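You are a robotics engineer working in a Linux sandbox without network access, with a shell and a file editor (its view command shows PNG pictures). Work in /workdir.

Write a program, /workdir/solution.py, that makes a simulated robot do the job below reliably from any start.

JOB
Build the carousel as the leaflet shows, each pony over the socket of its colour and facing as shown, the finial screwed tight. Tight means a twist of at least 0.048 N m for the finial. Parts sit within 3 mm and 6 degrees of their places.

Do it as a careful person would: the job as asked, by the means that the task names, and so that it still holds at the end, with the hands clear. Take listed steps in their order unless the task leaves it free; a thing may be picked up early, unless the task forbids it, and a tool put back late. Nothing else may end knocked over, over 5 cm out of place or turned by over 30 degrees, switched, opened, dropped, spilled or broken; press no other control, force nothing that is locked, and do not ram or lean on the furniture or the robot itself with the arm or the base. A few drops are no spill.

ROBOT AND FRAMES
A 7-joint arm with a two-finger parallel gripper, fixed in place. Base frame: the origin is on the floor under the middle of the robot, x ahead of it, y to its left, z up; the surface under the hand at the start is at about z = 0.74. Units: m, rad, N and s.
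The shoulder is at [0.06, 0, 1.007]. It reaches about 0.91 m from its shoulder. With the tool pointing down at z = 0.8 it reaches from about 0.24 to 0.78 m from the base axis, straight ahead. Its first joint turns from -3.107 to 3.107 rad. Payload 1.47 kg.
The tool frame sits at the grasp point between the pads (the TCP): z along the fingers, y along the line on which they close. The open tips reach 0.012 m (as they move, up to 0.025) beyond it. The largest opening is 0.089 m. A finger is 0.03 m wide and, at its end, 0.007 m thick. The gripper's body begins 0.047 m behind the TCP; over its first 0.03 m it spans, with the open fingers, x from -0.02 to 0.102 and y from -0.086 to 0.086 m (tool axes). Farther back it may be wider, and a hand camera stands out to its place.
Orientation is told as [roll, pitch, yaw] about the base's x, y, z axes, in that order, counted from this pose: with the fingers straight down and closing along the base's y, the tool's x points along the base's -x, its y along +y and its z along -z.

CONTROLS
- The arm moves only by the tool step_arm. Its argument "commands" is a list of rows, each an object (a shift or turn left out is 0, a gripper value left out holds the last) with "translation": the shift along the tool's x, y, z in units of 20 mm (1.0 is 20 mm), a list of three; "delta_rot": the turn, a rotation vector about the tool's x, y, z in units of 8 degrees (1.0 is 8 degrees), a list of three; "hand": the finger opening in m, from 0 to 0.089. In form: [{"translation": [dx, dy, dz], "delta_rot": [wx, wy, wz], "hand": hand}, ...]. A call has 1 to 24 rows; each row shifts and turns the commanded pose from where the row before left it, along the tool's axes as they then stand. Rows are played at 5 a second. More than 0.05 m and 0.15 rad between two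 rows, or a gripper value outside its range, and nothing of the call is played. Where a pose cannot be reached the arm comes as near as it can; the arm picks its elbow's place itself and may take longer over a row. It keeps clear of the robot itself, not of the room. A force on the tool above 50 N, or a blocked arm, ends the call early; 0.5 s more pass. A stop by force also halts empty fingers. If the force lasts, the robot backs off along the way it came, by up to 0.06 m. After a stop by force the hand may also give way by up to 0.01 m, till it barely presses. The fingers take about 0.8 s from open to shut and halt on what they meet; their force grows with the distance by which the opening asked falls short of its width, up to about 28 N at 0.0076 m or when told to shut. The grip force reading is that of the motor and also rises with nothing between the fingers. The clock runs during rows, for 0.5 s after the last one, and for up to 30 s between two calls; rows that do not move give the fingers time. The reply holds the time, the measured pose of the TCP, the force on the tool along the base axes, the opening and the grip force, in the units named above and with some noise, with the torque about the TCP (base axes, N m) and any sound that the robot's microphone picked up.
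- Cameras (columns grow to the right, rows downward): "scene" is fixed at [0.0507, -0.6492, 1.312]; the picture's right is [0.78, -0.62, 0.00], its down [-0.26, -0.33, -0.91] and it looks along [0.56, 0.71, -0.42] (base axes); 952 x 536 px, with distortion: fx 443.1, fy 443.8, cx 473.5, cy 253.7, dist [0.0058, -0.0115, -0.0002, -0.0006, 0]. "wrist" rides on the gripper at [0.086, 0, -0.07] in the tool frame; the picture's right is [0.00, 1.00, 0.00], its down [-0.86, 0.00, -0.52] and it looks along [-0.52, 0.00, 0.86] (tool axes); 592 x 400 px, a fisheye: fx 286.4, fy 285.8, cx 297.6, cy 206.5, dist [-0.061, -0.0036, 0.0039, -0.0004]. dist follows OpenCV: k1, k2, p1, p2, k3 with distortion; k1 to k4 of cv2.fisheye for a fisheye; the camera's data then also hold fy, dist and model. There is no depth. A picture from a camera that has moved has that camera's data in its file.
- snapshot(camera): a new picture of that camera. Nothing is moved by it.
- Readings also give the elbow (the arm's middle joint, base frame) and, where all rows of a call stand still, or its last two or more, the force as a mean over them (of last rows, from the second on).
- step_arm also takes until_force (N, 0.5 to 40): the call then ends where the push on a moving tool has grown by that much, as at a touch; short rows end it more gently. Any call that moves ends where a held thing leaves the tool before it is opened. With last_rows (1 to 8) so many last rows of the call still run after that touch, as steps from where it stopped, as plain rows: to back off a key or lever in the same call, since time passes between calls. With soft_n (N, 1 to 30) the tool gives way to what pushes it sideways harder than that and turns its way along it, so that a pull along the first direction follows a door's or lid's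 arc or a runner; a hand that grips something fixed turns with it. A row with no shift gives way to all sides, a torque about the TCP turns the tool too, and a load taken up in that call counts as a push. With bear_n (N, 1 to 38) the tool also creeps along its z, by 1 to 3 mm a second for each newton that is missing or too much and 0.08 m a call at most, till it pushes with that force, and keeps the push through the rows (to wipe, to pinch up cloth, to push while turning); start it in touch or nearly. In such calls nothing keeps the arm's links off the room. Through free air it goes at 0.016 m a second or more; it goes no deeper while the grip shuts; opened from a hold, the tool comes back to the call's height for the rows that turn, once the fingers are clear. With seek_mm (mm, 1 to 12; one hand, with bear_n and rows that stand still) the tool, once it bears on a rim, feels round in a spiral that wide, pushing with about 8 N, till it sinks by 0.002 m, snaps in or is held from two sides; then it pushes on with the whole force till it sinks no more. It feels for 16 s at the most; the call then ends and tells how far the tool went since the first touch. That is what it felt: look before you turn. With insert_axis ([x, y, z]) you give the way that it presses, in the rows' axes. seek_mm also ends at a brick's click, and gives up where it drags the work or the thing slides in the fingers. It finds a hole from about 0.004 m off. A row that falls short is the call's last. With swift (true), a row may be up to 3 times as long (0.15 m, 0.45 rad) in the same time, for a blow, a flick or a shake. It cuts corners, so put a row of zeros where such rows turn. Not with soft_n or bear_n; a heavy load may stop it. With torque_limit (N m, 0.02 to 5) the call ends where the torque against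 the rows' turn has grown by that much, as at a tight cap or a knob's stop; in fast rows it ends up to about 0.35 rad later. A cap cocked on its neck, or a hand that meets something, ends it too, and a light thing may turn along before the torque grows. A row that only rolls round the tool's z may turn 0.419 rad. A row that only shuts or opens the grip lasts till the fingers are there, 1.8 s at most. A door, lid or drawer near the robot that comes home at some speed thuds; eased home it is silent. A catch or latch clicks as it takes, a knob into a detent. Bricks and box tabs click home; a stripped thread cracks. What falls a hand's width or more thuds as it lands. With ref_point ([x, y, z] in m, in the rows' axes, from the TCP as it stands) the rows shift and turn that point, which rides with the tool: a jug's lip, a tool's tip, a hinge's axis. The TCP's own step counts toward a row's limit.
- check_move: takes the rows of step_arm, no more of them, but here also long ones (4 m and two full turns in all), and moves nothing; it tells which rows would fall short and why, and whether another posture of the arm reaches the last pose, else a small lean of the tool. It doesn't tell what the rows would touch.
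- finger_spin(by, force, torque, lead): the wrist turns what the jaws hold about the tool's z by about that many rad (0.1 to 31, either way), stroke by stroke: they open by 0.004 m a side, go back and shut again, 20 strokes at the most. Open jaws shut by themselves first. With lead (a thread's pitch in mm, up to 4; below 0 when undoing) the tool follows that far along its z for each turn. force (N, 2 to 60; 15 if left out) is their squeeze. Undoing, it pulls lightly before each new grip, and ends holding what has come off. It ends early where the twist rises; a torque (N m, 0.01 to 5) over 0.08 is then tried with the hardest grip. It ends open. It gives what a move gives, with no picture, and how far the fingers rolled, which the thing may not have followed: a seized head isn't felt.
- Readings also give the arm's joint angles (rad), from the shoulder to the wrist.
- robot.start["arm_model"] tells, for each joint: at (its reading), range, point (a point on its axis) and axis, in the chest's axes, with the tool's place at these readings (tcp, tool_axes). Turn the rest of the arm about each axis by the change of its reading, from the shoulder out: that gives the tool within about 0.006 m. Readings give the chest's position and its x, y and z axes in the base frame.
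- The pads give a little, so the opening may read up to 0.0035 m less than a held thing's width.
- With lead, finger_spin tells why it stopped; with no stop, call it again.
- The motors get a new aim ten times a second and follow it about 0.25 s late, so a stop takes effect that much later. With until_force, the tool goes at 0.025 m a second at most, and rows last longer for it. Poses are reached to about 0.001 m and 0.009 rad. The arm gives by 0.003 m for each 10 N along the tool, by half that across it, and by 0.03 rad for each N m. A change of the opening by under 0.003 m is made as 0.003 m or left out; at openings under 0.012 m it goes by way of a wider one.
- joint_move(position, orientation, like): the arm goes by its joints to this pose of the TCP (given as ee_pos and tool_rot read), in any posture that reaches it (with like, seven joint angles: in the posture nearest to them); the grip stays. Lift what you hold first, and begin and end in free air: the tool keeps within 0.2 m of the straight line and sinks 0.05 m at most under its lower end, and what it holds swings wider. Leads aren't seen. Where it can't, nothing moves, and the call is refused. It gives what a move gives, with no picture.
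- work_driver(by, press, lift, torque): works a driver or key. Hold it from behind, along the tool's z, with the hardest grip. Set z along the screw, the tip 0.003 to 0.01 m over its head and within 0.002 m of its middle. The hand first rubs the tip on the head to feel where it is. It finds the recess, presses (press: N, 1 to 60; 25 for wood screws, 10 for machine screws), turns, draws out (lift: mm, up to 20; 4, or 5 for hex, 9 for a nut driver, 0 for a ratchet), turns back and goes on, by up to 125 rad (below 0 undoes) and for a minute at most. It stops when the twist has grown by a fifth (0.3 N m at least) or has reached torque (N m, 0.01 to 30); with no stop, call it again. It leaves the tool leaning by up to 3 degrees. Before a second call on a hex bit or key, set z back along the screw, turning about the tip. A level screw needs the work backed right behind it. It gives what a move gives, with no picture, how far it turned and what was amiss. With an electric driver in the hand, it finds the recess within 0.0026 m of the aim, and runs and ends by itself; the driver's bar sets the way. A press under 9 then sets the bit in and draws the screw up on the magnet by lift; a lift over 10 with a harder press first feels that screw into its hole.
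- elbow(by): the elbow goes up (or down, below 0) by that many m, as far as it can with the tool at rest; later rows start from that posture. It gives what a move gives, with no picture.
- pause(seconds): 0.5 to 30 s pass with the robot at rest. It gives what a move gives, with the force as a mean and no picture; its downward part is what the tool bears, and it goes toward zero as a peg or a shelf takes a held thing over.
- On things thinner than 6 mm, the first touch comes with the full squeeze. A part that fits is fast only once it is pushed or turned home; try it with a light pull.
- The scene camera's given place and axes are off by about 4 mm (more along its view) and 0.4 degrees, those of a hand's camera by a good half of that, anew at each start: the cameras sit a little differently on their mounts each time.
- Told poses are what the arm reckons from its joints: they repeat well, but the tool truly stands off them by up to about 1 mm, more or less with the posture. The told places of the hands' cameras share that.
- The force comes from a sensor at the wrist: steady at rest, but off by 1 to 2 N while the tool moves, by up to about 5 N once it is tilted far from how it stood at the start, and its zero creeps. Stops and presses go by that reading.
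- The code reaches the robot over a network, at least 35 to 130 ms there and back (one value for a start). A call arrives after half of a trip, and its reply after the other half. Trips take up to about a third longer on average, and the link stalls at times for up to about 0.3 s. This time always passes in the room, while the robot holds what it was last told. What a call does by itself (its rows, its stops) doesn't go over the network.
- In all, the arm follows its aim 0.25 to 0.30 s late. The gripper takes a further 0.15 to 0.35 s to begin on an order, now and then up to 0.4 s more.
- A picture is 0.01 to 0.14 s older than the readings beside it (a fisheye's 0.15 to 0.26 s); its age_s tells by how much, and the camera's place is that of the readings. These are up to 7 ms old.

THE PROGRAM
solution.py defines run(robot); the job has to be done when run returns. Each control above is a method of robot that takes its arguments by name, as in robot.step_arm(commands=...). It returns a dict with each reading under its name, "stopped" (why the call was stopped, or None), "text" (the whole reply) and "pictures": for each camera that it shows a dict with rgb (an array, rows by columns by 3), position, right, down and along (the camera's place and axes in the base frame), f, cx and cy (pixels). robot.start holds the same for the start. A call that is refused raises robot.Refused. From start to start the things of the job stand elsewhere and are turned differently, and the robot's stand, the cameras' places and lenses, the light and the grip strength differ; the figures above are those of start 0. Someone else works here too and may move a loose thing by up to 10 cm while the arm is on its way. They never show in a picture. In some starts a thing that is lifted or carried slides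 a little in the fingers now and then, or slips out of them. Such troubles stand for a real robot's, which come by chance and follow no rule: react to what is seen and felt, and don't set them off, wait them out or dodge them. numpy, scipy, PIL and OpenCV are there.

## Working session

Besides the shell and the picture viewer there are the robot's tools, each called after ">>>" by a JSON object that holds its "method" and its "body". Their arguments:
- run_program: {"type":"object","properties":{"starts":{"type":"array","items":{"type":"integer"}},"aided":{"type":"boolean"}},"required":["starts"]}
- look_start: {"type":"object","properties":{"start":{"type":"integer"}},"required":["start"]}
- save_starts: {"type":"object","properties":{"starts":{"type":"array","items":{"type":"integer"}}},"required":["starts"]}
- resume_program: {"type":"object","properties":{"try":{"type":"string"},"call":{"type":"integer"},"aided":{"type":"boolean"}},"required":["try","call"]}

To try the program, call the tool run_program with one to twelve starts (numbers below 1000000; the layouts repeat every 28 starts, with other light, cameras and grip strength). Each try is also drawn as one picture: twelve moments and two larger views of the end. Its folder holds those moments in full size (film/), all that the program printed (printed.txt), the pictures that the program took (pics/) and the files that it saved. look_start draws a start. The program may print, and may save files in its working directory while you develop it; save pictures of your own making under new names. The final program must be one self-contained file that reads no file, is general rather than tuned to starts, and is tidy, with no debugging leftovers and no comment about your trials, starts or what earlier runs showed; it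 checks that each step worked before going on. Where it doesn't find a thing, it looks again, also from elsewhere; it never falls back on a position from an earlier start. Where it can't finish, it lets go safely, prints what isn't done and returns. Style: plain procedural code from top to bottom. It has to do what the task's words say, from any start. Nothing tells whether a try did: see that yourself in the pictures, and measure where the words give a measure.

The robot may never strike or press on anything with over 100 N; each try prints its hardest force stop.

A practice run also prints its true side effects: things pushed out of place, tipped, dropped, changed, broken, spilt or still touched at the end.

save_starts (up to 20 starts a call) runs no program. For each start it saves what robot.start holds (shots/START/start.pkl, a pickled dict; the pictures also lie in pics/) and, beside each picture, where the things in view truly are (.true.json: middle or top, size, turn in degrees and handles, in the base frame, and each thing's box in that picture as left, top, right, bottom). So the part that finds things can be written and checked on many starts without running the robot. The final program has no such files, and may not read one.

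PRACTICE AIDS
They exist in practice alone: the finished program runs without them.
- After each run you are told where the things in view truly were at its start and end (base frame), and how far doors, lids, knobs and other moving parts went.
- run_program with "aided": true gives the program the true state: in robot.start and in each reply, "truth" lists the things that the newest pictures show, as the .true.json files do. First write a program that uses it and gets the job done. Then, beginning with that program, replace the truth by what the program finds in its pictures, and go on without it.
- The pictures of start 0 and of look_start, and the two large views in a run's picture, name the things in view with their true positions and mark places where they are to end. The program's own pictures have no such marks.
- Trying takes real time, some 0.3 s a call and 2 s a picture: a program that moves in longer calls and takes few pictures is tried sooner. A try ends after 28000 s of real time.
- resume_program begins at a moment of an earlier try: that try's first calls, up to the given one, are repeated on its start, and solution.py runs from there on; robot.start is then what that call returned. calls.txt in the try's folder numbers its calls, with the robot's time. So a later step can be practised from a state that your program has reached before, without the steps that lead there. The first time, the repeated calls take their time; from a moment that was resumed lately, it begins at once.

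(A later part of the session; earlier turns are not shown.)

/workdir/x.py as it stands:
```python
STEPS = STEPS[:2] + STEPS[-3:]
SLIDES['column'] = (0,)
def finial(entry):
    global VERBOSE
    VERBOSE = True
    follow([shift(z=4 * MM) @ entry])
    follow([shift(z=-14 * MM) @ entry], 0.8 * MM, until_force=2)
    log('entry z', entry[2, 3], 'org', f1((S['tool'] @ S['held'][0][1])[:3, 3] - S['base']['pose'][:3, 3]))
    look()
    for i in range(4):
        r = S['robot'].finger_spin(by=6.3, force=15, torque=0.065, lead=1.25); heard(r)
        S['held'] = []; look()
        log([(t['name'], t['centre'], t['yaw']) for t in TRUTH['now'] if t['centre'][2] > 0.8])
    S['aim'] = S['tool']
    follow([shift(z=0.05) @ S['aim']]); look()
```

View /workdir/v/a.png

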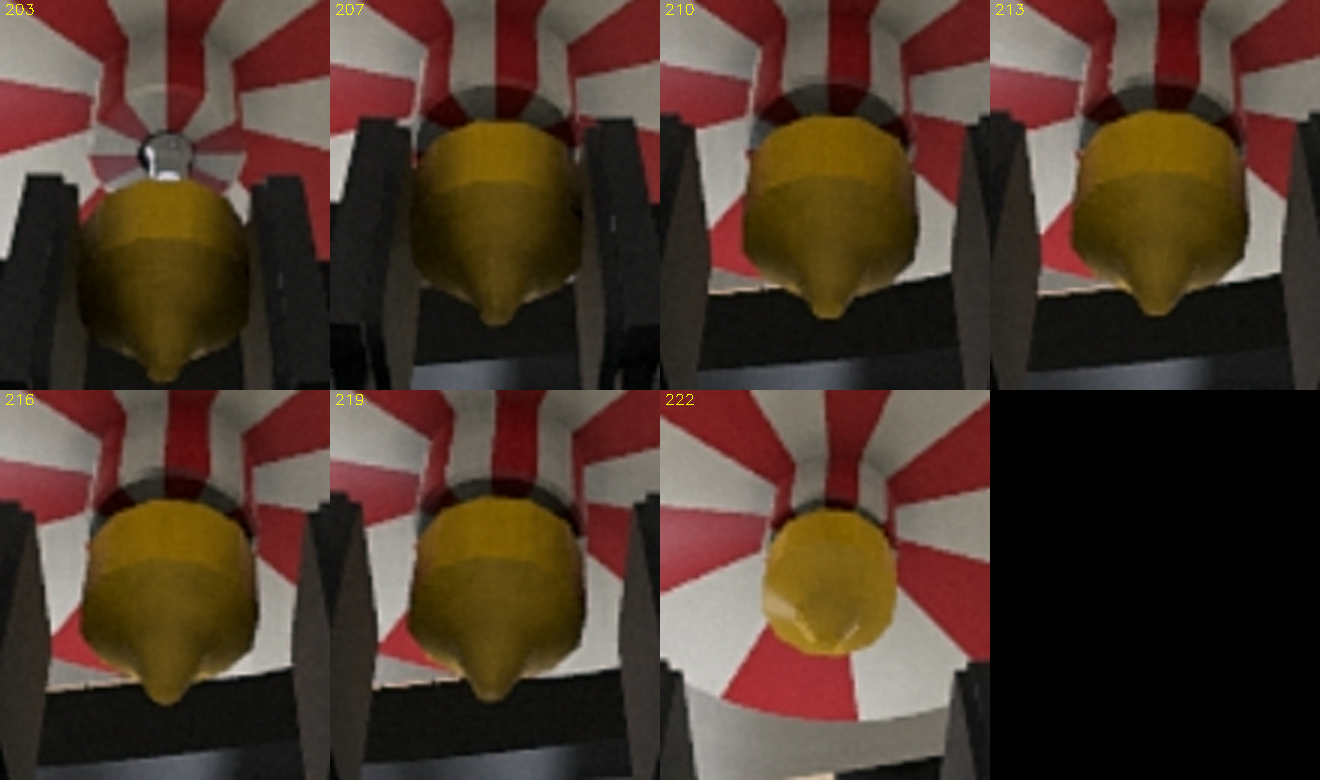

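```bash
cd /workdir && wc -l src/*.py x.py && cat build.sh ed.py && cat src/a_head.py src/b_shapes.py
```

```text
  108 src/a_head.py
  135 src/b_shapes.py
  225 src/c_vision.py
  124 src/d_find.py
  164 src/e_move.py
   99 src/f_grip.py
  205 src/g_job.py
   87 src/k.py
   72 src/z_dev.py
   15 x.py
 1234 total
#!/bin/bash
cd /workdir
cat src/[a-h]_*.py > final.py
if [ "$1" = final ]; then cp final.py solution.py; else cat final.py src/z_dev.py $1 > solution.py; fi
python3 -m py_compile solution.py && wc -l solution.py
def sub(f,a,b):
    f='/workdir/src/'+f; s=open(f).read(); assert a in s,(f,a); open(f,'w').write(s.replace(a,b))
def cut(f,a,b,new):
    f='/workdir/src/'+f; s=open(f).read(); i=s.index(a); j=s.index(b,i) if b else len(s); open(f,'w').write(s[:i]+new+s[j:])
A,B,C,D,E,F,G,H,Z='a_head.py b_shapes.py c_vision.py d_find.py e_move.py f_grip.py g_job.py h_build.py z_dev.py'.split()
"""Builds the toy carousel: ring, deck, poles, beads, ponies, column, roof and finial, in the leaflet's order.

Every part is modelled as a set of convex, coloured pieces. The same models serve to find the parts in the
hand camera's pictures, to measure them on the table and in the fingers, and to keep the hand clear of them.
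Poses are 4 x 4 matrices; a part's own frame has its origin under its bore and z along the bore.
"""
from itertools import product

import cv2
import numpy as np
from scipy.spatial import ConvexHull
from scipy.spatial.distance import cdist
from scipy.spatial.transform import Rotation

MM = 0.001
DEG = np.pi / 180
TABLE = 0.74

SHOULDER = np.array([0.06, 0.0, 1.007])
UPPER_ARM = np.array([0.0525, 0, 0.293])
FOREARM = np.array([-0.0775, 0, 0.3425])
WRIST_TO_TOOL = np.array([-0.076, 0, 0.2468])
OPEN = 0.088
IN_VIEW = 7  # this many of the hand's pieces show in its own camera

NONE, RED, BLUE, GREEN, YELLOW, PINK, PURPLE, WOOD, BORE, IVORY, BLACK = range(11)
HUES = {RED: (-13, 12), BLUE: (205, 238), GREEN: (95, 160), PINK: (305, 346), PURPLE: (248, 292)}
SOCKETS = [('purple', PURPLE, 'long bead'), ('pink', PINK, 'short bead'),
           ('green', GREEN, 'long bead'), ('yellow', YELLOW, 'short bead')]
SOCKET_RADIUS = 56 * MM

# In mm: the width that the pads close on, the heights between which a part is that wide, and where to aim.
GRIPS = {'ring': (38, 0, 8, (7, 6, 5, 4)), 'deck': (32, 8, 34, (26, 23)), 'pole': (8, 4, 100, (88, 78)),
         'long bead': (19, 1, 27, (20, 16)), 'short bead': (19, 1, 11, (11, 9, 7)), 'pony': (53, 13, 31, (26, 21, 17)),
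         'column': (29, 0, 83, (70, 60)), 'roof': (27, 31, 50, (45, 43)), 'finial': (26, 0, 14, (11, 8))}
SPINS = {'pony': [0], 'column': np.arange(22.5, 360, 45), 'roof': range(15, 360, 30)}
LENGTHS = {'pole': 104, 'long bead': 28, 'short bead': 12, 'column': 83}
APPROACH, RELEASE = 18 * MM, 9 * MM  # how much wider than a part the fingers open
MARGIN, AMPLE, TIP_GAP, RISE = 4 * MM, 16 * MM, 1.2 * MM, 60 * MM

HOVER = 14 * MM
BLUR = 0.1  # pixels by which a part may look too large or too small
SLIDES = {'ring': (0, 25, 50, 70), 'deck': (0, 25, 45), 'long bead': (0, 15, 30), 'short bead': (0, 15, 30),
          'column': (0, 15)}  # mm that a part may slide down by itself where the hand can't follow
CAMERA, SIGHT = np.array([0.086, 0, -0.07]), np.array([-0.35, 0, 0.937])
ROUND = ('foot', 'ring', 'pole', 'long bead', 'short bead', 'finial')
ON_ROD, ROD_TOP = {'ring': 18, 'deck': 26, 'column': 60, 'roof': 143, 'finial': 193}, 201
SOCKET_FLOOR, SOCKET_TOP, BELLY = 35, 46.6, 13
STOCK = (['foot', 'roof', 'deck', 'leaflet', 'full rack', 'column'] + [name + ' pony' for name, _, _ in SOCKETS]
         + ['finial'] + [bead for _, _, bead in SOCKETS] + ['ring'])
STEPS = ([('ring', None), ('deck', None)] + [('pole', i) for i in range(4)]
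         + [(bead, i) for i, (_, _, bead) in enumerate(SOCKETS)]
         + [(name + ' pony', i) for i, (name, _, _) in enumerate(SOCKETS)]
         + [('column', None), ('roof', None), ('finial', None)])

S = {}


# ---------------------------------------------------------------- poses

def frame(R=None, p=(0, 0, 0)):
    T = np.eye(4)
    if R is not None:
        T[:3, :3] = R
    T[:3, 3] = p
    return T


def turn(x=0.0, y=0.0, z=0.0):
    return frame(cv2.Rodrigues(np.array([x, y, z], float))[0])


def shift(x=0.0, y=0.0, z=0.0):
    return frame(None, (x, y, z))


def back(T):
    return frame(T[:3, :3].T, -T[:3, :3].T @ T[:3, 3])


def carry(T, points):
    return points @ T[:3, :3].T + T[:3, 3]


def unit(v):
    return v / (np.linalg.norm(v, axis=-1, keepdims=True) + 1e-12)


def spin_of(T):
    return Rotation.from_matrix(T[:3, :3]).as_rotvec()


def yaw_of(T):
    return np.arctan2(T[1, 0], T[0, 0])


def lean_of(T):
    return np.arccos(np.clip(T[2, 2], -1, 1))


def wrap(angle):
    return (angle + np.pi) % (2 * np.pi) - np.pi


def aim(yaw, tilt=0.0):
    """The tool pointing down with its camera toward yaw; a positive tilt raises the camera."""
    return turn(z=yaw) @ turn(y=-tilt) @ np.diag([1.0, -1, -1, 1])


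# ---------------------------------------------------------------- shapes (drawn in mm)

def piece(points, colour=NONE, facing=None):
    """A convex piece. One with `facing` is paint on another piece and is seen from that side only."""
    points = np.array(points, float) * MM
    if facing is not None:
        facing = unit(np.array(facing, float))
        points = np.vstack([points - 0.05 * MM * facing, points + 0.05 * MM * facing])
    hull = ConvexHull(points)
    centre = (points.min(0) + points.max(0)) / 2
    radius = np.linalg.norm(points - centre, axis=1).max()
    step = np.clip(radius / 12, 3 * MM, 6 * MM) if radius < 0.12 else 14 * MM
    skin = [points]
    for a, b, c in points[hull.simplices]:
        n, m = (int(np.linalg.norm(e) / step) + 1 for e in (b - a, c - a))
        i, j = np.mgrid[0:n + 1, 0:m + 1].reshape(2, -1, 1) / np.reshape([n, m], (2, 1, 1))
        skin.append((a + i * (b - a) + j * (c - a))[(i + j)[:, 0] <= 1.001])
    skin = np.vstack(skin)
    skin = skin[np.unique(np.round(skin / step), axis=0, return_index=True)[1]]
    return {'points': points[hull.vertices], 'planes': np.unique(hull.equations.round(6), axis=0), 'skin': skin,
            'centre': centre, 'radius': radius, 'colour': colour, 'facing': facing}


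def lathe(profile, sides=24, at=(0, 0), arc=None):
    angles = np.arange(sides) * 2 * np.pi / sides if arc is None else np.linspace(*arc, sides + 1) * DEG
    return [(at[0] + r * np.cos(a), at[1] + r * np.sin(a), z) for r, z in profile for a in angles]


def slab(outline, y0, y1):
    return [(x, y, z) for x, z in outline for y in (y0, y1)]


def box(x0, x1, y0, y1, z0, z1):
    return slab([(x0, z0), (x1, z0), (x1, z1), (x0, z1)], y0, y1)


def stripes(profile, count, sides, slope):
    """Red paint on every other one of `count` sectors of a turned surface."""
    width = 360 / count
    return [piece(lathe(profile, sides, arc=(a, a + width)), RED, lathe([slope], 1, arc=(a + width / 2,) * 2)[0])
            for a in np.arange(0, 360, 2 * width)]


def pony_shape(colour):
    outlines = [[(-23.8, 13), (22.3, 13), (22.3, 27), (23.3, 31), (-21, 31), (-24.5, 29)],
                [(-23.8, 0), (-14.8, 0), (-12.8, 13.2), (-23.8, 13.2)],
                [(14, 0), (22.8, 0), (22.3, 13.2), (13, 13.2)],
                [(-24.3, 29.2), (-30.5, 22.5), (-30.7, 14), (-28.3, 13.5), (-23.6, 20)],
                [(9, 30.8), (23.3, 30.8), (25, 40), (19.5, 52), (14.3, 46.5)],
                [(25, 40), (34, 37.8), (36.8, 42.5), (35.5, 45.5), (21.5, 56), (19, 51.5)]]
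    saddle = [(-8.5, 31), (8.5, 31), (7.5, 21), (3.5, 18), (-3.5, 18), (-7.5, 21)]
    return ([piece(slab(outline, -8, 8), colour) for outline in outlines] +
            [piece([(x, 8 * side, z) for x, z in saddle], NONE, (0, side, 0)) for side in (-1, 1)])


def bead_shape(height, colour):
    return [piece(lathe([(7.7, 0), (9.3, 1.6), (9.3, height - 2), (7.3, height)]), colour)]


def pole_piece(x=0, z=0):
    tip = [(2.6, 0), (4, 1.4)]
    return piece(lathe([(r, z + h) for r, h in tip] + [(r, z + 104 - h) for r, h in tip], 16, (x, 0)), YELLOW)


def leaflet_shape():
    """An A3 board leaning back from its lower edge, facing -x, with the boldest marks of its print."""
    sin, cos = np.sin(32 * DEG), np.cos(32 * DEG)

    def mark(colour, across, up, wide, high, arc=(0, 360)):
        ring = [(across + wide * np.cos(a), up + high * np.sin(a)) for a in np.linspace(*arc, 12) * DEG]
        return piece([(v * sin, -u, v * cos) for u, v in ring + [(across, up)]], colour, (-cos, 0, sin))

    board = piece([(v * sin + t, u, v * cos) for u in (-210, 210) for v in (0, 310) for t in (0, 3)])
    return ([board, mark(BLUE, -158, 202, 25, 14), mark(BLUE, -24, 22, 28, 10, (170, 370)),
             mark(YELLOW, -153, 49, 9, 9), mark(YELLOW, -114, 85, 8, 8), mark(RED, -116, 175, 9, 9)] +
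            [mark(RED, 127, 46, 32, 32, (a, a + 30)) for a in range(30, 390, 60)])


def part_shapes():
    sockets = [piece(lathe([(9.2, 7.7), (9.8, 8.4), (9.8, 19.6), (9.1, 20.4)], 24, at), colour)
               for at, (_, colour, _) in zip(lathe([(SOCKET_RADIUS / MM, 0)], 4), SOCKETS)]
    roof = [(82, 0), (82, 6.5), (14, 30)]
    shapes = {
        'foot': [piece(lathe([(87.2, 0), (87.8, 0.6), (87.8, 10), (86.3, 11.6), (16, 18)], 64), BLUE),
                 piece(lathe([(4, 18), (4, 192), (2.3, 201)], 12))],
        'ring': [piece(lathe([(19, 0), (19, 8)], 32)), piece(lathe([(18.7, 8)], 32), IVORY, (0, 0, 1)),
                 piece(lathe([(4.6, 8.1)], 16), BORE, (0, 0, 1))],
        'deck': [piece(lathe([(77.4, 0), (78, 0.6), (78, 7), (77.4, 7.6)], 64), WOOD),
                 piece(lathe([(16, 7), (16, 34)]), WOOD)] + sockets,
        'rack': [piece(box(-85, 85, -22, 22, 0, 24.5), WOOD)],
        'full rack': [piece(box(-85, 85, -22, 22, 0, 24.5), WOOD)] + [pole_piece(x, 5) for x in (-66, -22, 22, 66)],
        'pole': [pole_piece()],
        'long bead': bead_shape(28, BLUE),
        'short bead': bead_shape(12, RED),
        'column': [piece(lathe([(15.5, 0), (15.5, 83)], 8))] + stripes([(15.5, 0), (15.5, 83)], 8, 1, (1, 0))
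        + stripes([(5, 83), (15.5, 83)], 8, 1, (0, 1)) + stripes([(5, 0), (15.5, 0)], 8, 1, (0, -1)),
        'roof': [piece(lathe(roof, 48))] + stripes(roof, 12, 4, (1, 3))
        + [piece(lathe([(14, 30), (14, 50)], 12))] + stripes([(14, 30), (14, 50)], 12, 1, (1, 0))
        + stripes([(5, 50), (14, 50)], 12, 1, (0, 1)),
        'finial': [piece(lathe([(11.9, 0), (12.8, 0.9), (12.8, 14), (6.5, 18.6)]), YELLOW),
                   piece(lathe([(6.5, 18.6), (2, 27.1), (1, 27.6)], 12), YELLOW)],
        'leaflet': leaflet_shape(),
        'stand': [piece(lathe([(85, -280), (85, 70)], 12))]}
    shapes.update({name + ' pony': pony_shape(colour) for name, colour, _ in SOCKETS})
    shapes['base'] = shapes['foot'] + [piece(p['points'] / MM + (0, 0, ON_ROD['deck']), p['colour'])
                                       for p in shapes['deck']]
    return shapes


def finger_reach(opening):
    """How far the fingertips stand beyond the TCP; they swing on links as they open."""
    return np.sqrt(0.055 ** 2 - (opening / 2 - 0.009) ** 2) - 0.030


def hand_shape(opening):
    """The gripper in the tool frame, its four fingertip pieces first."""
    gap = round(opening / MM)
    if gap not in S['hands']:
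        y, tip = gap / 2, finger_reach(gap * MM) / MM
        pad = [(-11, tip), (11, tip), (15, tip - 5), (15, tip - 38), (-15, tip - 38), (-15, tip - 5)]
        pieces = [slab(pad, s * y, s * (y + 7)) for s in (-1, 1)]
        pieces += [box(-15, 15, s * (y + 7), s * (y + 13), tip - 38, tip - 14) for s in (-1, 1)]
        pieces += [[(x, s * v, z) for v, z, w in ((y + 2, tip - 38, 15), (y + 19, tip - 38, 15), (y + 41, tip - 72, 8),
                                                  (y + 41, tip - 86, 8), (20, -60, 15)) for x in (-w, w)]
                   for s in (-1, 1)]
        pieces += [box(-21, 36, -52, 52, -48, -47) + box(-30, 36, -48, 48, -150, -125)
                   + box(-38, 38, -18, 18, -150, -125),
                   box(-57, -30, -18, 18, -130, -86),
                   slab([(99, -62), (73, -77), (88, -102), (114, -87)], -15, 15),
                   slab([(80, -88), (88, -100), (30, -135), (30, -118)], -6, 6),
                   lathe([(40, -150), (56, -165), (56, -300)], 12)]
        S['hands'][gap] = [piece(points, BLACK) for points in pieces]
    return S['hands'][gap]
```

```bash
cd /workdir && cat src/c_vision.py src/d_find.py
```

```text
# ---------------------------------------------------------------- seeing

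def project(view, points):
    """Pixel places of points, by the fisheye model."""
    q = (points - view['eye'][:3, 3]) @ view['eye'][:3, :3]
    r = np.hypot(q[..., 0], q[..., 1]) + 1e-12
    angle = np.minimum(np.arctan2(r, q[..., 2]), 1.5)
    bent = angle * np.polyval([*view['dist'][3::-1], 1], angle * angle) / r
    return q[..., :2] * bent[..., None] * view['focal'] + view['middle']


def sample(image, uv, smooth=False):
    uv = uv.astype(np.float32)
    return cv2.remap(image, uv[..., 0], uv[..., 1], cv2.INTER_LINEAR if smooth else cv2.INTER_NEAREST)


def paint(view, image, shape, T, value=None, origin=(0, 0)):
    """Draws a shape into an image, each piece in its colour or all in one value."""
    eye = carry(back(T), view['eye'][:3, 3])
    for p in shape:
        if p['facing'] is None or (eye - p['centre']) @ p['facing'] > 0:
            uv = project(view, carry(T, p['skin' if p['radius'] > 0.04 else 'points'])) - origin
            hull = cv2.convexHull(np.round(uv * 16).astype(np.int32))
            cv2.fillConvexPoly(image, hull, int(p['colour'] if value is None else value), shift=4)
    return image


def new_view(picture, tool, opening):
    told = frame(Rotation.from_matrix(np.column_stack([picture[k] for k in ('right', 'down', 'along')])).as_matrix(),
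                 picture['position'])
    return {'raw': picture['rgb'], 'told': told, 'eye': told @ S['camera error'], 'tool': tool, 'opening': opening,
            'focal': np.array([picture['f'], picture['fy']]), 'middle': np.array([picture['cx'], picture['cy']]),
            'dist': np.array(picture['dist']), 'held': list(S['held'])}


def table_white(views):
    """The colour cast, taken from the grey table that fills most of the ring within the arm's reach."""
    r, a = np.meshgrid(np.linspace(0.38, 0.65, 30), np.linspace(-30, 90, 120) * DEG)
    points = np.dstack([SHOULDER[0] + r * np.cos(a), r * np.sin(a), 0 * r + TABLE])
    rgb = np.vstack([sample(view['raw'], project(view, points)).reshape(-1, 3) for view in views]).astype(float)
    rgb = rgb[rgb.min(1) > 50]
    logs = np.log(rgb / rgb.mean(1, keepdims=True))
    white = np.median(logs, 0)
    for width in (0.1, 0.05, 0.03):
        white = np.median(logs[np.linalg.norm(logs - white, axis=1) < width], 0)
    return np.exp(white).astype(np.float32)


def develop(view):
    """Names the colour of each pixel, and marks those in which the hand does not hide the room."""
    rgb = view['raw'].astype(np.float32) / S['white']
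    hue, sat, value = cv2.split(cv2.cvtColor(cv2.GaussianBlur(rgb, (0, 0), 0.6), cv2.COLOR_RGB2HSV))
    labels = np.zeros(hue.shape, np.uint8)
    vivid = (sat > 0.3) & (sat * value > 9)
    for colour, (low, high) in HUES.items():
        labels[vivid & ((hue - low) % 360 < high - low)] = colour
    labels[(labels == RED) & (sat < 0.38)] = NONE
    warm = vivid & (hue > 18) & (hue < 68)
    labels[warm] = np.where(sat + 0.022 * (np.minimum(hue, 44) - 35) > 0.62, YELLOW, WOOD)[warm]
    plain = np.where(sat < 0.2, value, 0)
    around = np.max([cv2.erode(plain, cv2.circle(np.zeros((2 * r + 1,) * 2, np.uint8), (r, r), r, 1))
                     for r in (6, 9, 13, 18)], 0)
    spots = cv2.dilate(np.where(value < 0.6 * around, around, 0), np.ones((15, 15)))
    labels[(value < 0.68 * spots) & ((sat < 0.3) | (value < 0.4 * spots))] = BORE
    hidden = (cv2.medianBlur(view['raw'].max(2), 9) < 8).astype(np.uint8)
    paint(view, hidden, hand_shape(view['opening'])[:IN_VIEW], view['tool'], 1)
    for shape, grip in view['held']:
        paint(view, hidden, shape, view['tool'] @ grip, 1)
    view.update(rgb=rgb, labels=labels, clear=cv2.dilate(hidden, np.ones((5, 5), np.uint8)) == 0)
    return view


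def first_hit(eye, rays, bodies):
    """For unit rays from the eye: how far the nearest piece of the bodies is, and its colour."""
    depth, colour = np.full(len(rays), np.inf), np.zeros(len(rays), int)
    for shape, T in bodies:
        start, ways = carry(back(T), eye), rays @ T[:3, :3]
        for p in shape:
            to = p['centre'] - start
            near = np.flatnonzero(to @ to - np.maximum(ways @ to, 0) ** 2 < p['radius'] ** 2)
            if len(near):
                slope = ways[near] @ p['planes'][:, :3].T + 1e-12
                t = -(p['planes'][:, :3] @ start + p['planes'][:, 3]) / slope
                enter, leave = np.where(slope < 0, t, 0).max(1), np.where(slope > 0, t, np.inf).min(1)
                hit = (enter < leave) & (enter < depth[near])
                depth[near[hit]], colour[near[hit]] = enter[hit], p['colour']
    return depth, colour


def outline(view, shape, T, others):
    """Points on the visible colour borders of a shape, their outward normals and their colours."""
    eye = view['eye'][:3, 3]
    found = [np.zeros((0, 7))]
    for p in shape:
        points = carry(T, p['points'])
        way = carry(T, p['centre']) - eye
        along = unit(way)
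        depth = (points - eye) @ along
        if p['colour'] == NONE or depth.min() < 0.01 or (p['facing'] is not None
                                                         and T[:3, :3] @ p['facing'] @ along > -0.15):
            continue
        across = unit(np.cross(along, (0.31, 0.83, 0.46)))
        flat = (points - eye) @ np.column_stack([across, np.cross(along, across)]) / depth[:, None]
        loop = cv2.convexHull(flat.astype(np.float32), returnPoints=False)[:, 0]
        loop = np.append(loop, loop[0])
        run = np.append(0, np.cumsum(np.linalg.norm(np.diff(flat[loop], axis=0), axis=1)))
        marks = np.linspace(0, run[-1], int(np.clip(run[-1] * view['focal'][0] / 2.5, 12, 120)), endpoint=False) + 1e-9
        side = np.searchsorted(run, marks) - 1
        a, b = points[loop[side]], points[loop[side + 1]]
        at = a + (b - a) * ((marks - run[side]) / (run[side + 1] - run[side]))[:, None]
        normal = unit(np.cross(b - a, at - eye))
        normal *= -np.sign(normal @ along)[:, None]
        found.append(np.column_stack([at, normal, np.full(len(at), p['colour'])]))
    found = np.vstack(found)
    uv = project(view, found[:, :3])
    size = np.array(view['raw'].shape[1::-1])
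    found = found[((uv > 5) & (uv < size - 6)).all(1) & (np.linalg.norm(uv - size / 2, axis=1) < size[0] / 2 - 12)]
    at, normal, colour = found[:, :3], found[:, 3:6], found[:, 6].astype(int)
    far = np.linalg.norm(at - eye, axis=1)
    step = normal * far[:, None] / view['focal'][0]
    depth, seen = first_hit(eye, unit(np.vstack([at - 1.2 * step, at + 2 * step]) - eye), [(shape, T)] + others)
    n = len(at)
    keep = (seen[:n] == colour) & (seen[n:] != colour) & (depth[n:] > far - 6 * MM) & (depth[:n] > far - 25 * MM)
    return at[keep], normal[keep], colour[keep]


def borders(view, at, normal, colour, reach):
    """How many pixels outward of each outline point its border really lies; NaN where there is none."""
    pixel = np.linalg.norm(at - view['eye'][:3, 3], axis=1, keepdims=True) / view['focal'][0]
    s = np.arange(-reach - 3, reach + 3.1, 0.5)
    uv = project(view, at)
    uv = uv[:, None] + s[:, None] * (project(view, at + normal * pixel) - uv)[:, None]
    rgb = 150 * (sample(view['rgb'], uv, True) / 150) ** 1.8
    own = (sample(view['labels'], uv) == colour[:, None]).astype(np.float32)
    change = np.roll(rgb, -1, 1) - np.roll(rgb, 1, 1)
    grey = change.mean(2)
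    strength = np.hypot(np.linalg.norm(change - grey[..., None], axis=2), 0.3 * grey)
    gate = sum(np.roll(own, k, 1) for k in (2, 3, 4)) * sum(1 - np.roll(own, -k, 1) for k in (2, 3, 4)) / 9
    ivory, bore = colour == IVORY, colour == BORE
    strength[ivory], strength[bore] = np.maximum(-grey[ivory], 0), np.maximum(grey[bore], 0)
    gate[ivory] = np.roll(np.ptp(rgb, axis=2) < 0.35 * rgb.max(2), 4, 1)[ivory]
    merit = strength * (gate > 0.3) * np.sqrt(gate) * (np.abs(s) <= reach) / (1 + (s / reach) ** 2)
    best = merit.argmax(1)
    spot = s[best][:, None]
    for _ in range(3):
        weight = strength ** 2 * np.exp(-0.5 * ((s - spot) / 1.1) ** 2) + 1e-9
        spot = (weight * s).sum(1, keepdims=True) / weight.sum(1, keepdims=True)
    return np.where(merit.max(1) > 0.8, spot[:, 0], np.nan)


def hand_bodies(view, with_held=True):
    held = [(shape, view['tool'] @ grip) for shape, grip in view['held'] if with_held]
    return [(hand_shape(view['opening'])[:IN_VIEW], view['tool'])] + held


def equations(view, shape, T, others, reach, pivot):
    """Rows that tie the border offsets to a small motion of the shape, to blur, and to a motion of the camera."""
    at, normal, colour = outline(view, shape, T, others)
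    if not len(at):
        return np.zeros((0, 13)), np.zeros(0)
    offset = borders(view, at, normal, colour, reach)
    eye, R = view['eye'][:3, 3], view['eye'][:3, :3]
    normal = normal * view['focal'][0] / np.linalg.norm(at - eye, axis=1, keepdims=True)
    return np.hstack([normal, np.cross(at - pivot, normal), np.where(colour == BORE, -1, 1)[:, None],
                      -normal @ R, -np.cross(at - eye, normal) @ R]), offset


def solve(A, offset, prior, moved, scale):
    """Robust least squares; `prior` weighs the motion made so far, `moved`, back toward zero."""
    A, offset = A[np.isfinite(offset)], offset[np.isfinite(offset)]
    x = np.zeros(A.shape[1])
    for width in (4 * scale, 2 * scale, scale, scale):
        w = 1 / (1 + ((A @ x - offset) / width) ** 2)
        x = np.linalg.solve((A.T * w) @ A + prior, (A.T * w) @ offset - prior @ moved)
    return x


def nudged(T, x, pivot=None):
    pivot = T[:3, 3] if pivot is None else pivot
    return shift(*(pivot + x[:3])) @ turn(*x[3:6]) @ shift(*-pivot) @ T


def fit(views, shape, T, slack, others=(), reaches=(8, 4, 2, 2), axes=None, pivot=None):
    """Fits a shape's pose to the views; `slack` tells how freely it may shift along and turn about the axes.

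    A pivot is given for a part in the fingers. Returns the pose, the share of the outline that the pictures
    confirm, and the number of outline points.
    """
    both = np.eye(7)
    both[:6, :6] = np.kron(np.eye(2), np.eye(3) if axes is None else axes)
    prior = both @ np.diag(1 / np.maximum([*slack, BLUR], 1e-6) ** 2) @ both.T
    moved = np.zeros(7)
    for reach in reaches:
        centre = T[:3, 3] if pivot is None else pivot
        rows = [equations(view, shape, T, list(others) + hand_bodies(view, pivot is None), reach, centre)
                for view in views]
        A, offset = np.vstack([a[:, :7] for a, _ in rows]), np.concatenate([b for _, b in rows])
        x = solve(A, offset, prior, moved, max(0.5, reach / 6))
        T = nudged(T, x, centre)
        moved[:6] += x[:6]
    return T, (np.abs(A @ x - offset) < 1.2).sum() / max(len(offset), 1), len(offset)


def calibrate(views, parts):
    """Finds how the camera sits on its mount, from parts that stood still while it moved round them."""
    flat = [1, 1, 1e-6, 1e-6, 1e-6, 1, BLUR]
    prior = np.diag(1 / np.array(flat * len(parts) + [0.5 * MM] * 3 + [0.001] * 3) ** 2)
    moved = np.zeros(len(prior))
    for reach in (10, 6, 3, 2, 2):
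        blocks, offsets = [], []
        for view, (i, part) in product(views, enumerate(parts)):
            others = bodies(without=[part]) + hand_bodies(view)
            rows, offset = equations(view, shape_of(part), part['pose'], others, reach, part['pose'][:3, 3])
            block = np.zeros((len(rows), len(prior)))
            block[:, 7 * i:7 * i + 7], block[:, -6:] = rows[:, :7], rows[:, 7:]
            blocks.append(block)
            offsets.append(offset)
        x = solve(np.vstack(blocks), np.concatenate(offsets), prior, moved, max(0.6, reach / 5))
        moved[-6:] += x[-6:]
        for i, part in enumerate(parts):
            part['pose'] = nudged(part['pose'], x[7 * i:])
        S['camera error'] = S['camera error'] @ shift(*x[-6:-3]) @ turn(*x[-3:])
        for view in views:
            view['eye'] = view['told'] @ S['camera error']

# ---------------------------------------------------------------- finding things on the table

ON_TABLE = [0.05, 0.05, 0, 0, 0, 1]


def shape_of(part):
    return S['shapes'][part['kind']]


def bodies(without=()):
    return [(shape_of(part), part['pose']) for part in S['parts']
            if part['pose'] is not None and not any(part is other for other in without)]


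def rests(kind, fallen):
    """The poses in which a part can lie on the table, and the yaws that tell each of them apart."""
    pony = kind.endswith('pony')
    period = {'deck': 360, 'leaflet': 360, 'full rack': 180, 'rack': 180, 'column': 90, 'roof': 60}.get(kind, 1)
    count = {'deck': 24, 'leaflet': 36, 'full rack': 18, 'rack': 18, 'column': 3, 'roof': 4}.get(kind, 1)
    poses = [turn(z=a * DEG) for a in (range(0, 360, 15) if pony else np.arange(count) * period / count)]
    if fallen and pony:
        poses += [turn(z=a * DEG) @ turn(x=side * 90 * DEG) for a in range(0, 360, 15) for side in (-1, 1)]
    elif fallen and kind in ('pole', 'long bead', 'short bead', 'column', 'finial'):
        rolls = (22.5, 67.5) if kind == 'column' else (0,)
        lying = [turn(z=a * DEG) @ turn(y=90 * DEG) @ turn(z=roll * DEG) for roll in rolls
                 for a in range(0, 360 if kind == 'finial' else 180, 10 if kind == 'pole' else 15)]
        poses = lying if kind == 'pole' else poses + lying
    points = np.vstack([p['points'] for p in S['shapes'][kind]])
    return [shift(z=TABLE - carry(T, points)[:, 2].min()) @ T for T in poses]


def unexplained(view, known):
    """The view's colour labels, and where neither the hand nor a known thing covers the picture."""
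    covered = np.zeros_like(view['labels'])
    for shape, T in known:
        paint(view, covered, [p for p in shape if p['facing'] is None], T, 1)
    return view['clear'] & (cv2.dilate(covered, np.ones((3, 3), np.uint8)) == 0)


def overlap(view, free, shape, T, colours):
    """Drawn against seen colours round a pose: pixels in common and in all for each colour, and the offset."""
    uv = project(view, carry(T, np.vstack([p['points'][::2] for p in shape if p['colour'] in colours])))
    low = np.maximum(uv.min(0) - 6, 0).astype(int)
    high = np.minimum(uv.max(0) + 7, free.shape[::-1]).astype(int)
    if (high - low < 8).any():
        return np.zeros((len(colours), 2))
    window = np.s_[low[1]:high[1], low[0]:high[0]]
    drawn = paint(view, np.zeros_like(view['labels'][window]), shape, T, None, low)[free[window]]
    seen = view['labels'][window][free[window]]
    return np.array([[((drawn == c) & (seen == c)).sum(), ((drawn == c) | (seen == c)).sum()] for c in colours])


def likeness(views, frees, shape, T):
    colours = sorted({p['colour'] for p in shape} - {NONE, IVORY})
    common, whole = sum(overlap(view, free, shape, T, colours) for view, free in zip(views, frees)).T
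    return np.mean(common / (whole + 10))


def seeds(views, frees, colour, height, size, near, count):
    """Places where the views agree that there is a patch of this colour and about this size."""
    cell = 4 * MM if near is None else 2.5 * MM
    x, y = ((np.arange(-0.3, 1.0, cell), np.arange(-0.8, 1.0, cell)) if near is None
            else (np.arange(-0.15, 0.15, cell) + c for c in near[:2]))
    grid = np.dstack([*np.meshgrid(x, y), np.full((len(y), len(x)), height)])
    hits, looks = 0, 0
    for view, free in zip(views, frees):
        uv = project(view, grid)
        weight = unit(view['eye'][:3, 3] - grid)[..., 2] ** 4
        hits = hits + weight * sample(((view['labels'] == colour) & free).astype(np.float32), uv, True)
        looks = looks + weight * sample(free.astype(np.float32), uv)
    share = hits / np.maximum(looks, 0.1)
    blob = cv2.GaussianBlur(share, (0, 0), size / cell / 1.6) - cv2.GaussianBlur(share, (0, 0), size / cell * 1.4)
    radius = np.linalg.norm(grid[..., :2] - SHOULDER[:2], axis=2)
    peak = (blob >= cv2.dilate(blob, np.ones((7, 7)))) & (blob > 0.03) & (radius > 0.17) & (radius < 0.95)
    return grid[peak][np.argsort(-blob[peak])[:count]]


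def climb(views, frees, shape, T, size):
    """Shifts and turns a pose over the table for as long as that makes it look more like the pictures."""
    best = likeness(views, frees, shape, T)
    for step in np.array([0.4, 0.4, 0.2, 0.2, 0.1]):
        for move in np.diag([size, size, 0, 0, 0, 0.5])[[0, 1, 5]] * step:
            for trial in (nudged(T, move), nudged(T, -move)):
                score = likeness(views, frees, shape, trial)
                if score > best:
                    best, T = score, trial
    return T


def landmarks(kind):
    """The colour, middle and size of each patch that a search for this kind of part can start from."""
    shape = S['shapes'][kind]
    colour = BORE if kind == 'ring' else next(p['colour'] for p in shape if p['colour'])
    groups = [shape[1:2], shape[3:4], shape[6:]] if kind == 'leaflet' else [
        [p for p in shape if p['colour'] == colour]]
    for group in groups:
        points = np.vstack([p['skin'] for p in group])
        middle = points.mean(0)
        size = np.linalg.norm(points - middle, axis=1).mean()
        yield group[0]['colour'], middle, min(size, 0.02 if kind in ('pole', 'column') else 0.06)


def find(kind, views, known, near=None, fallen=False):
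    """The likeliest pose of a part of this kind that no known thing accounts for, and how like it looks."""
    shape = S['shapes'][kind]
    poses = rests(kind, fallen)
    frees = [unexplained(view, known) for view in views]
    trials = []
    for colour, middle, size in landmarks(kind):
        heights = [round(carry(T, middle)[2], 3) for T in poses]
        for height in set(heights):
            for seed in seeds(views, frees, colour, height, size, near, 5):
                shown = [sample(view['clear'] * 1.0, project(view, seed[None, None])).item() for view in views]
                order = np.argsort([np.linalg.norm(view['eye'][:3, 3] - seed) for view in views] - np.array(shown))[:2]
                best = [views[i] for i in order], [frees[i] for i in order]
                tries = [shift(*(seed - carry(T, middle))[:2]) @ T for T, z in zip(poses, heights) if z == height]
                scores = [likeness(*best, shape, T) for T in tries]
                trials += [(scores[i], tries[i], best, size) for i in np.argsort(scores)[::-1][:3]]
    results = [(0, None)]
    for _, T, best, size in sorted(trials, key=lambda trial: -trial[0])[:8]:
        T, share, _ = fit(best[0], shape, climb(*best, shape, T, size), ON_TABLE, known, (8, 4, 2))
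        results.append((np.sqrt(likeness(views, frees, shape, T) * share), T))
    return max(results, key=lambda result: result[0])[::-1]
```

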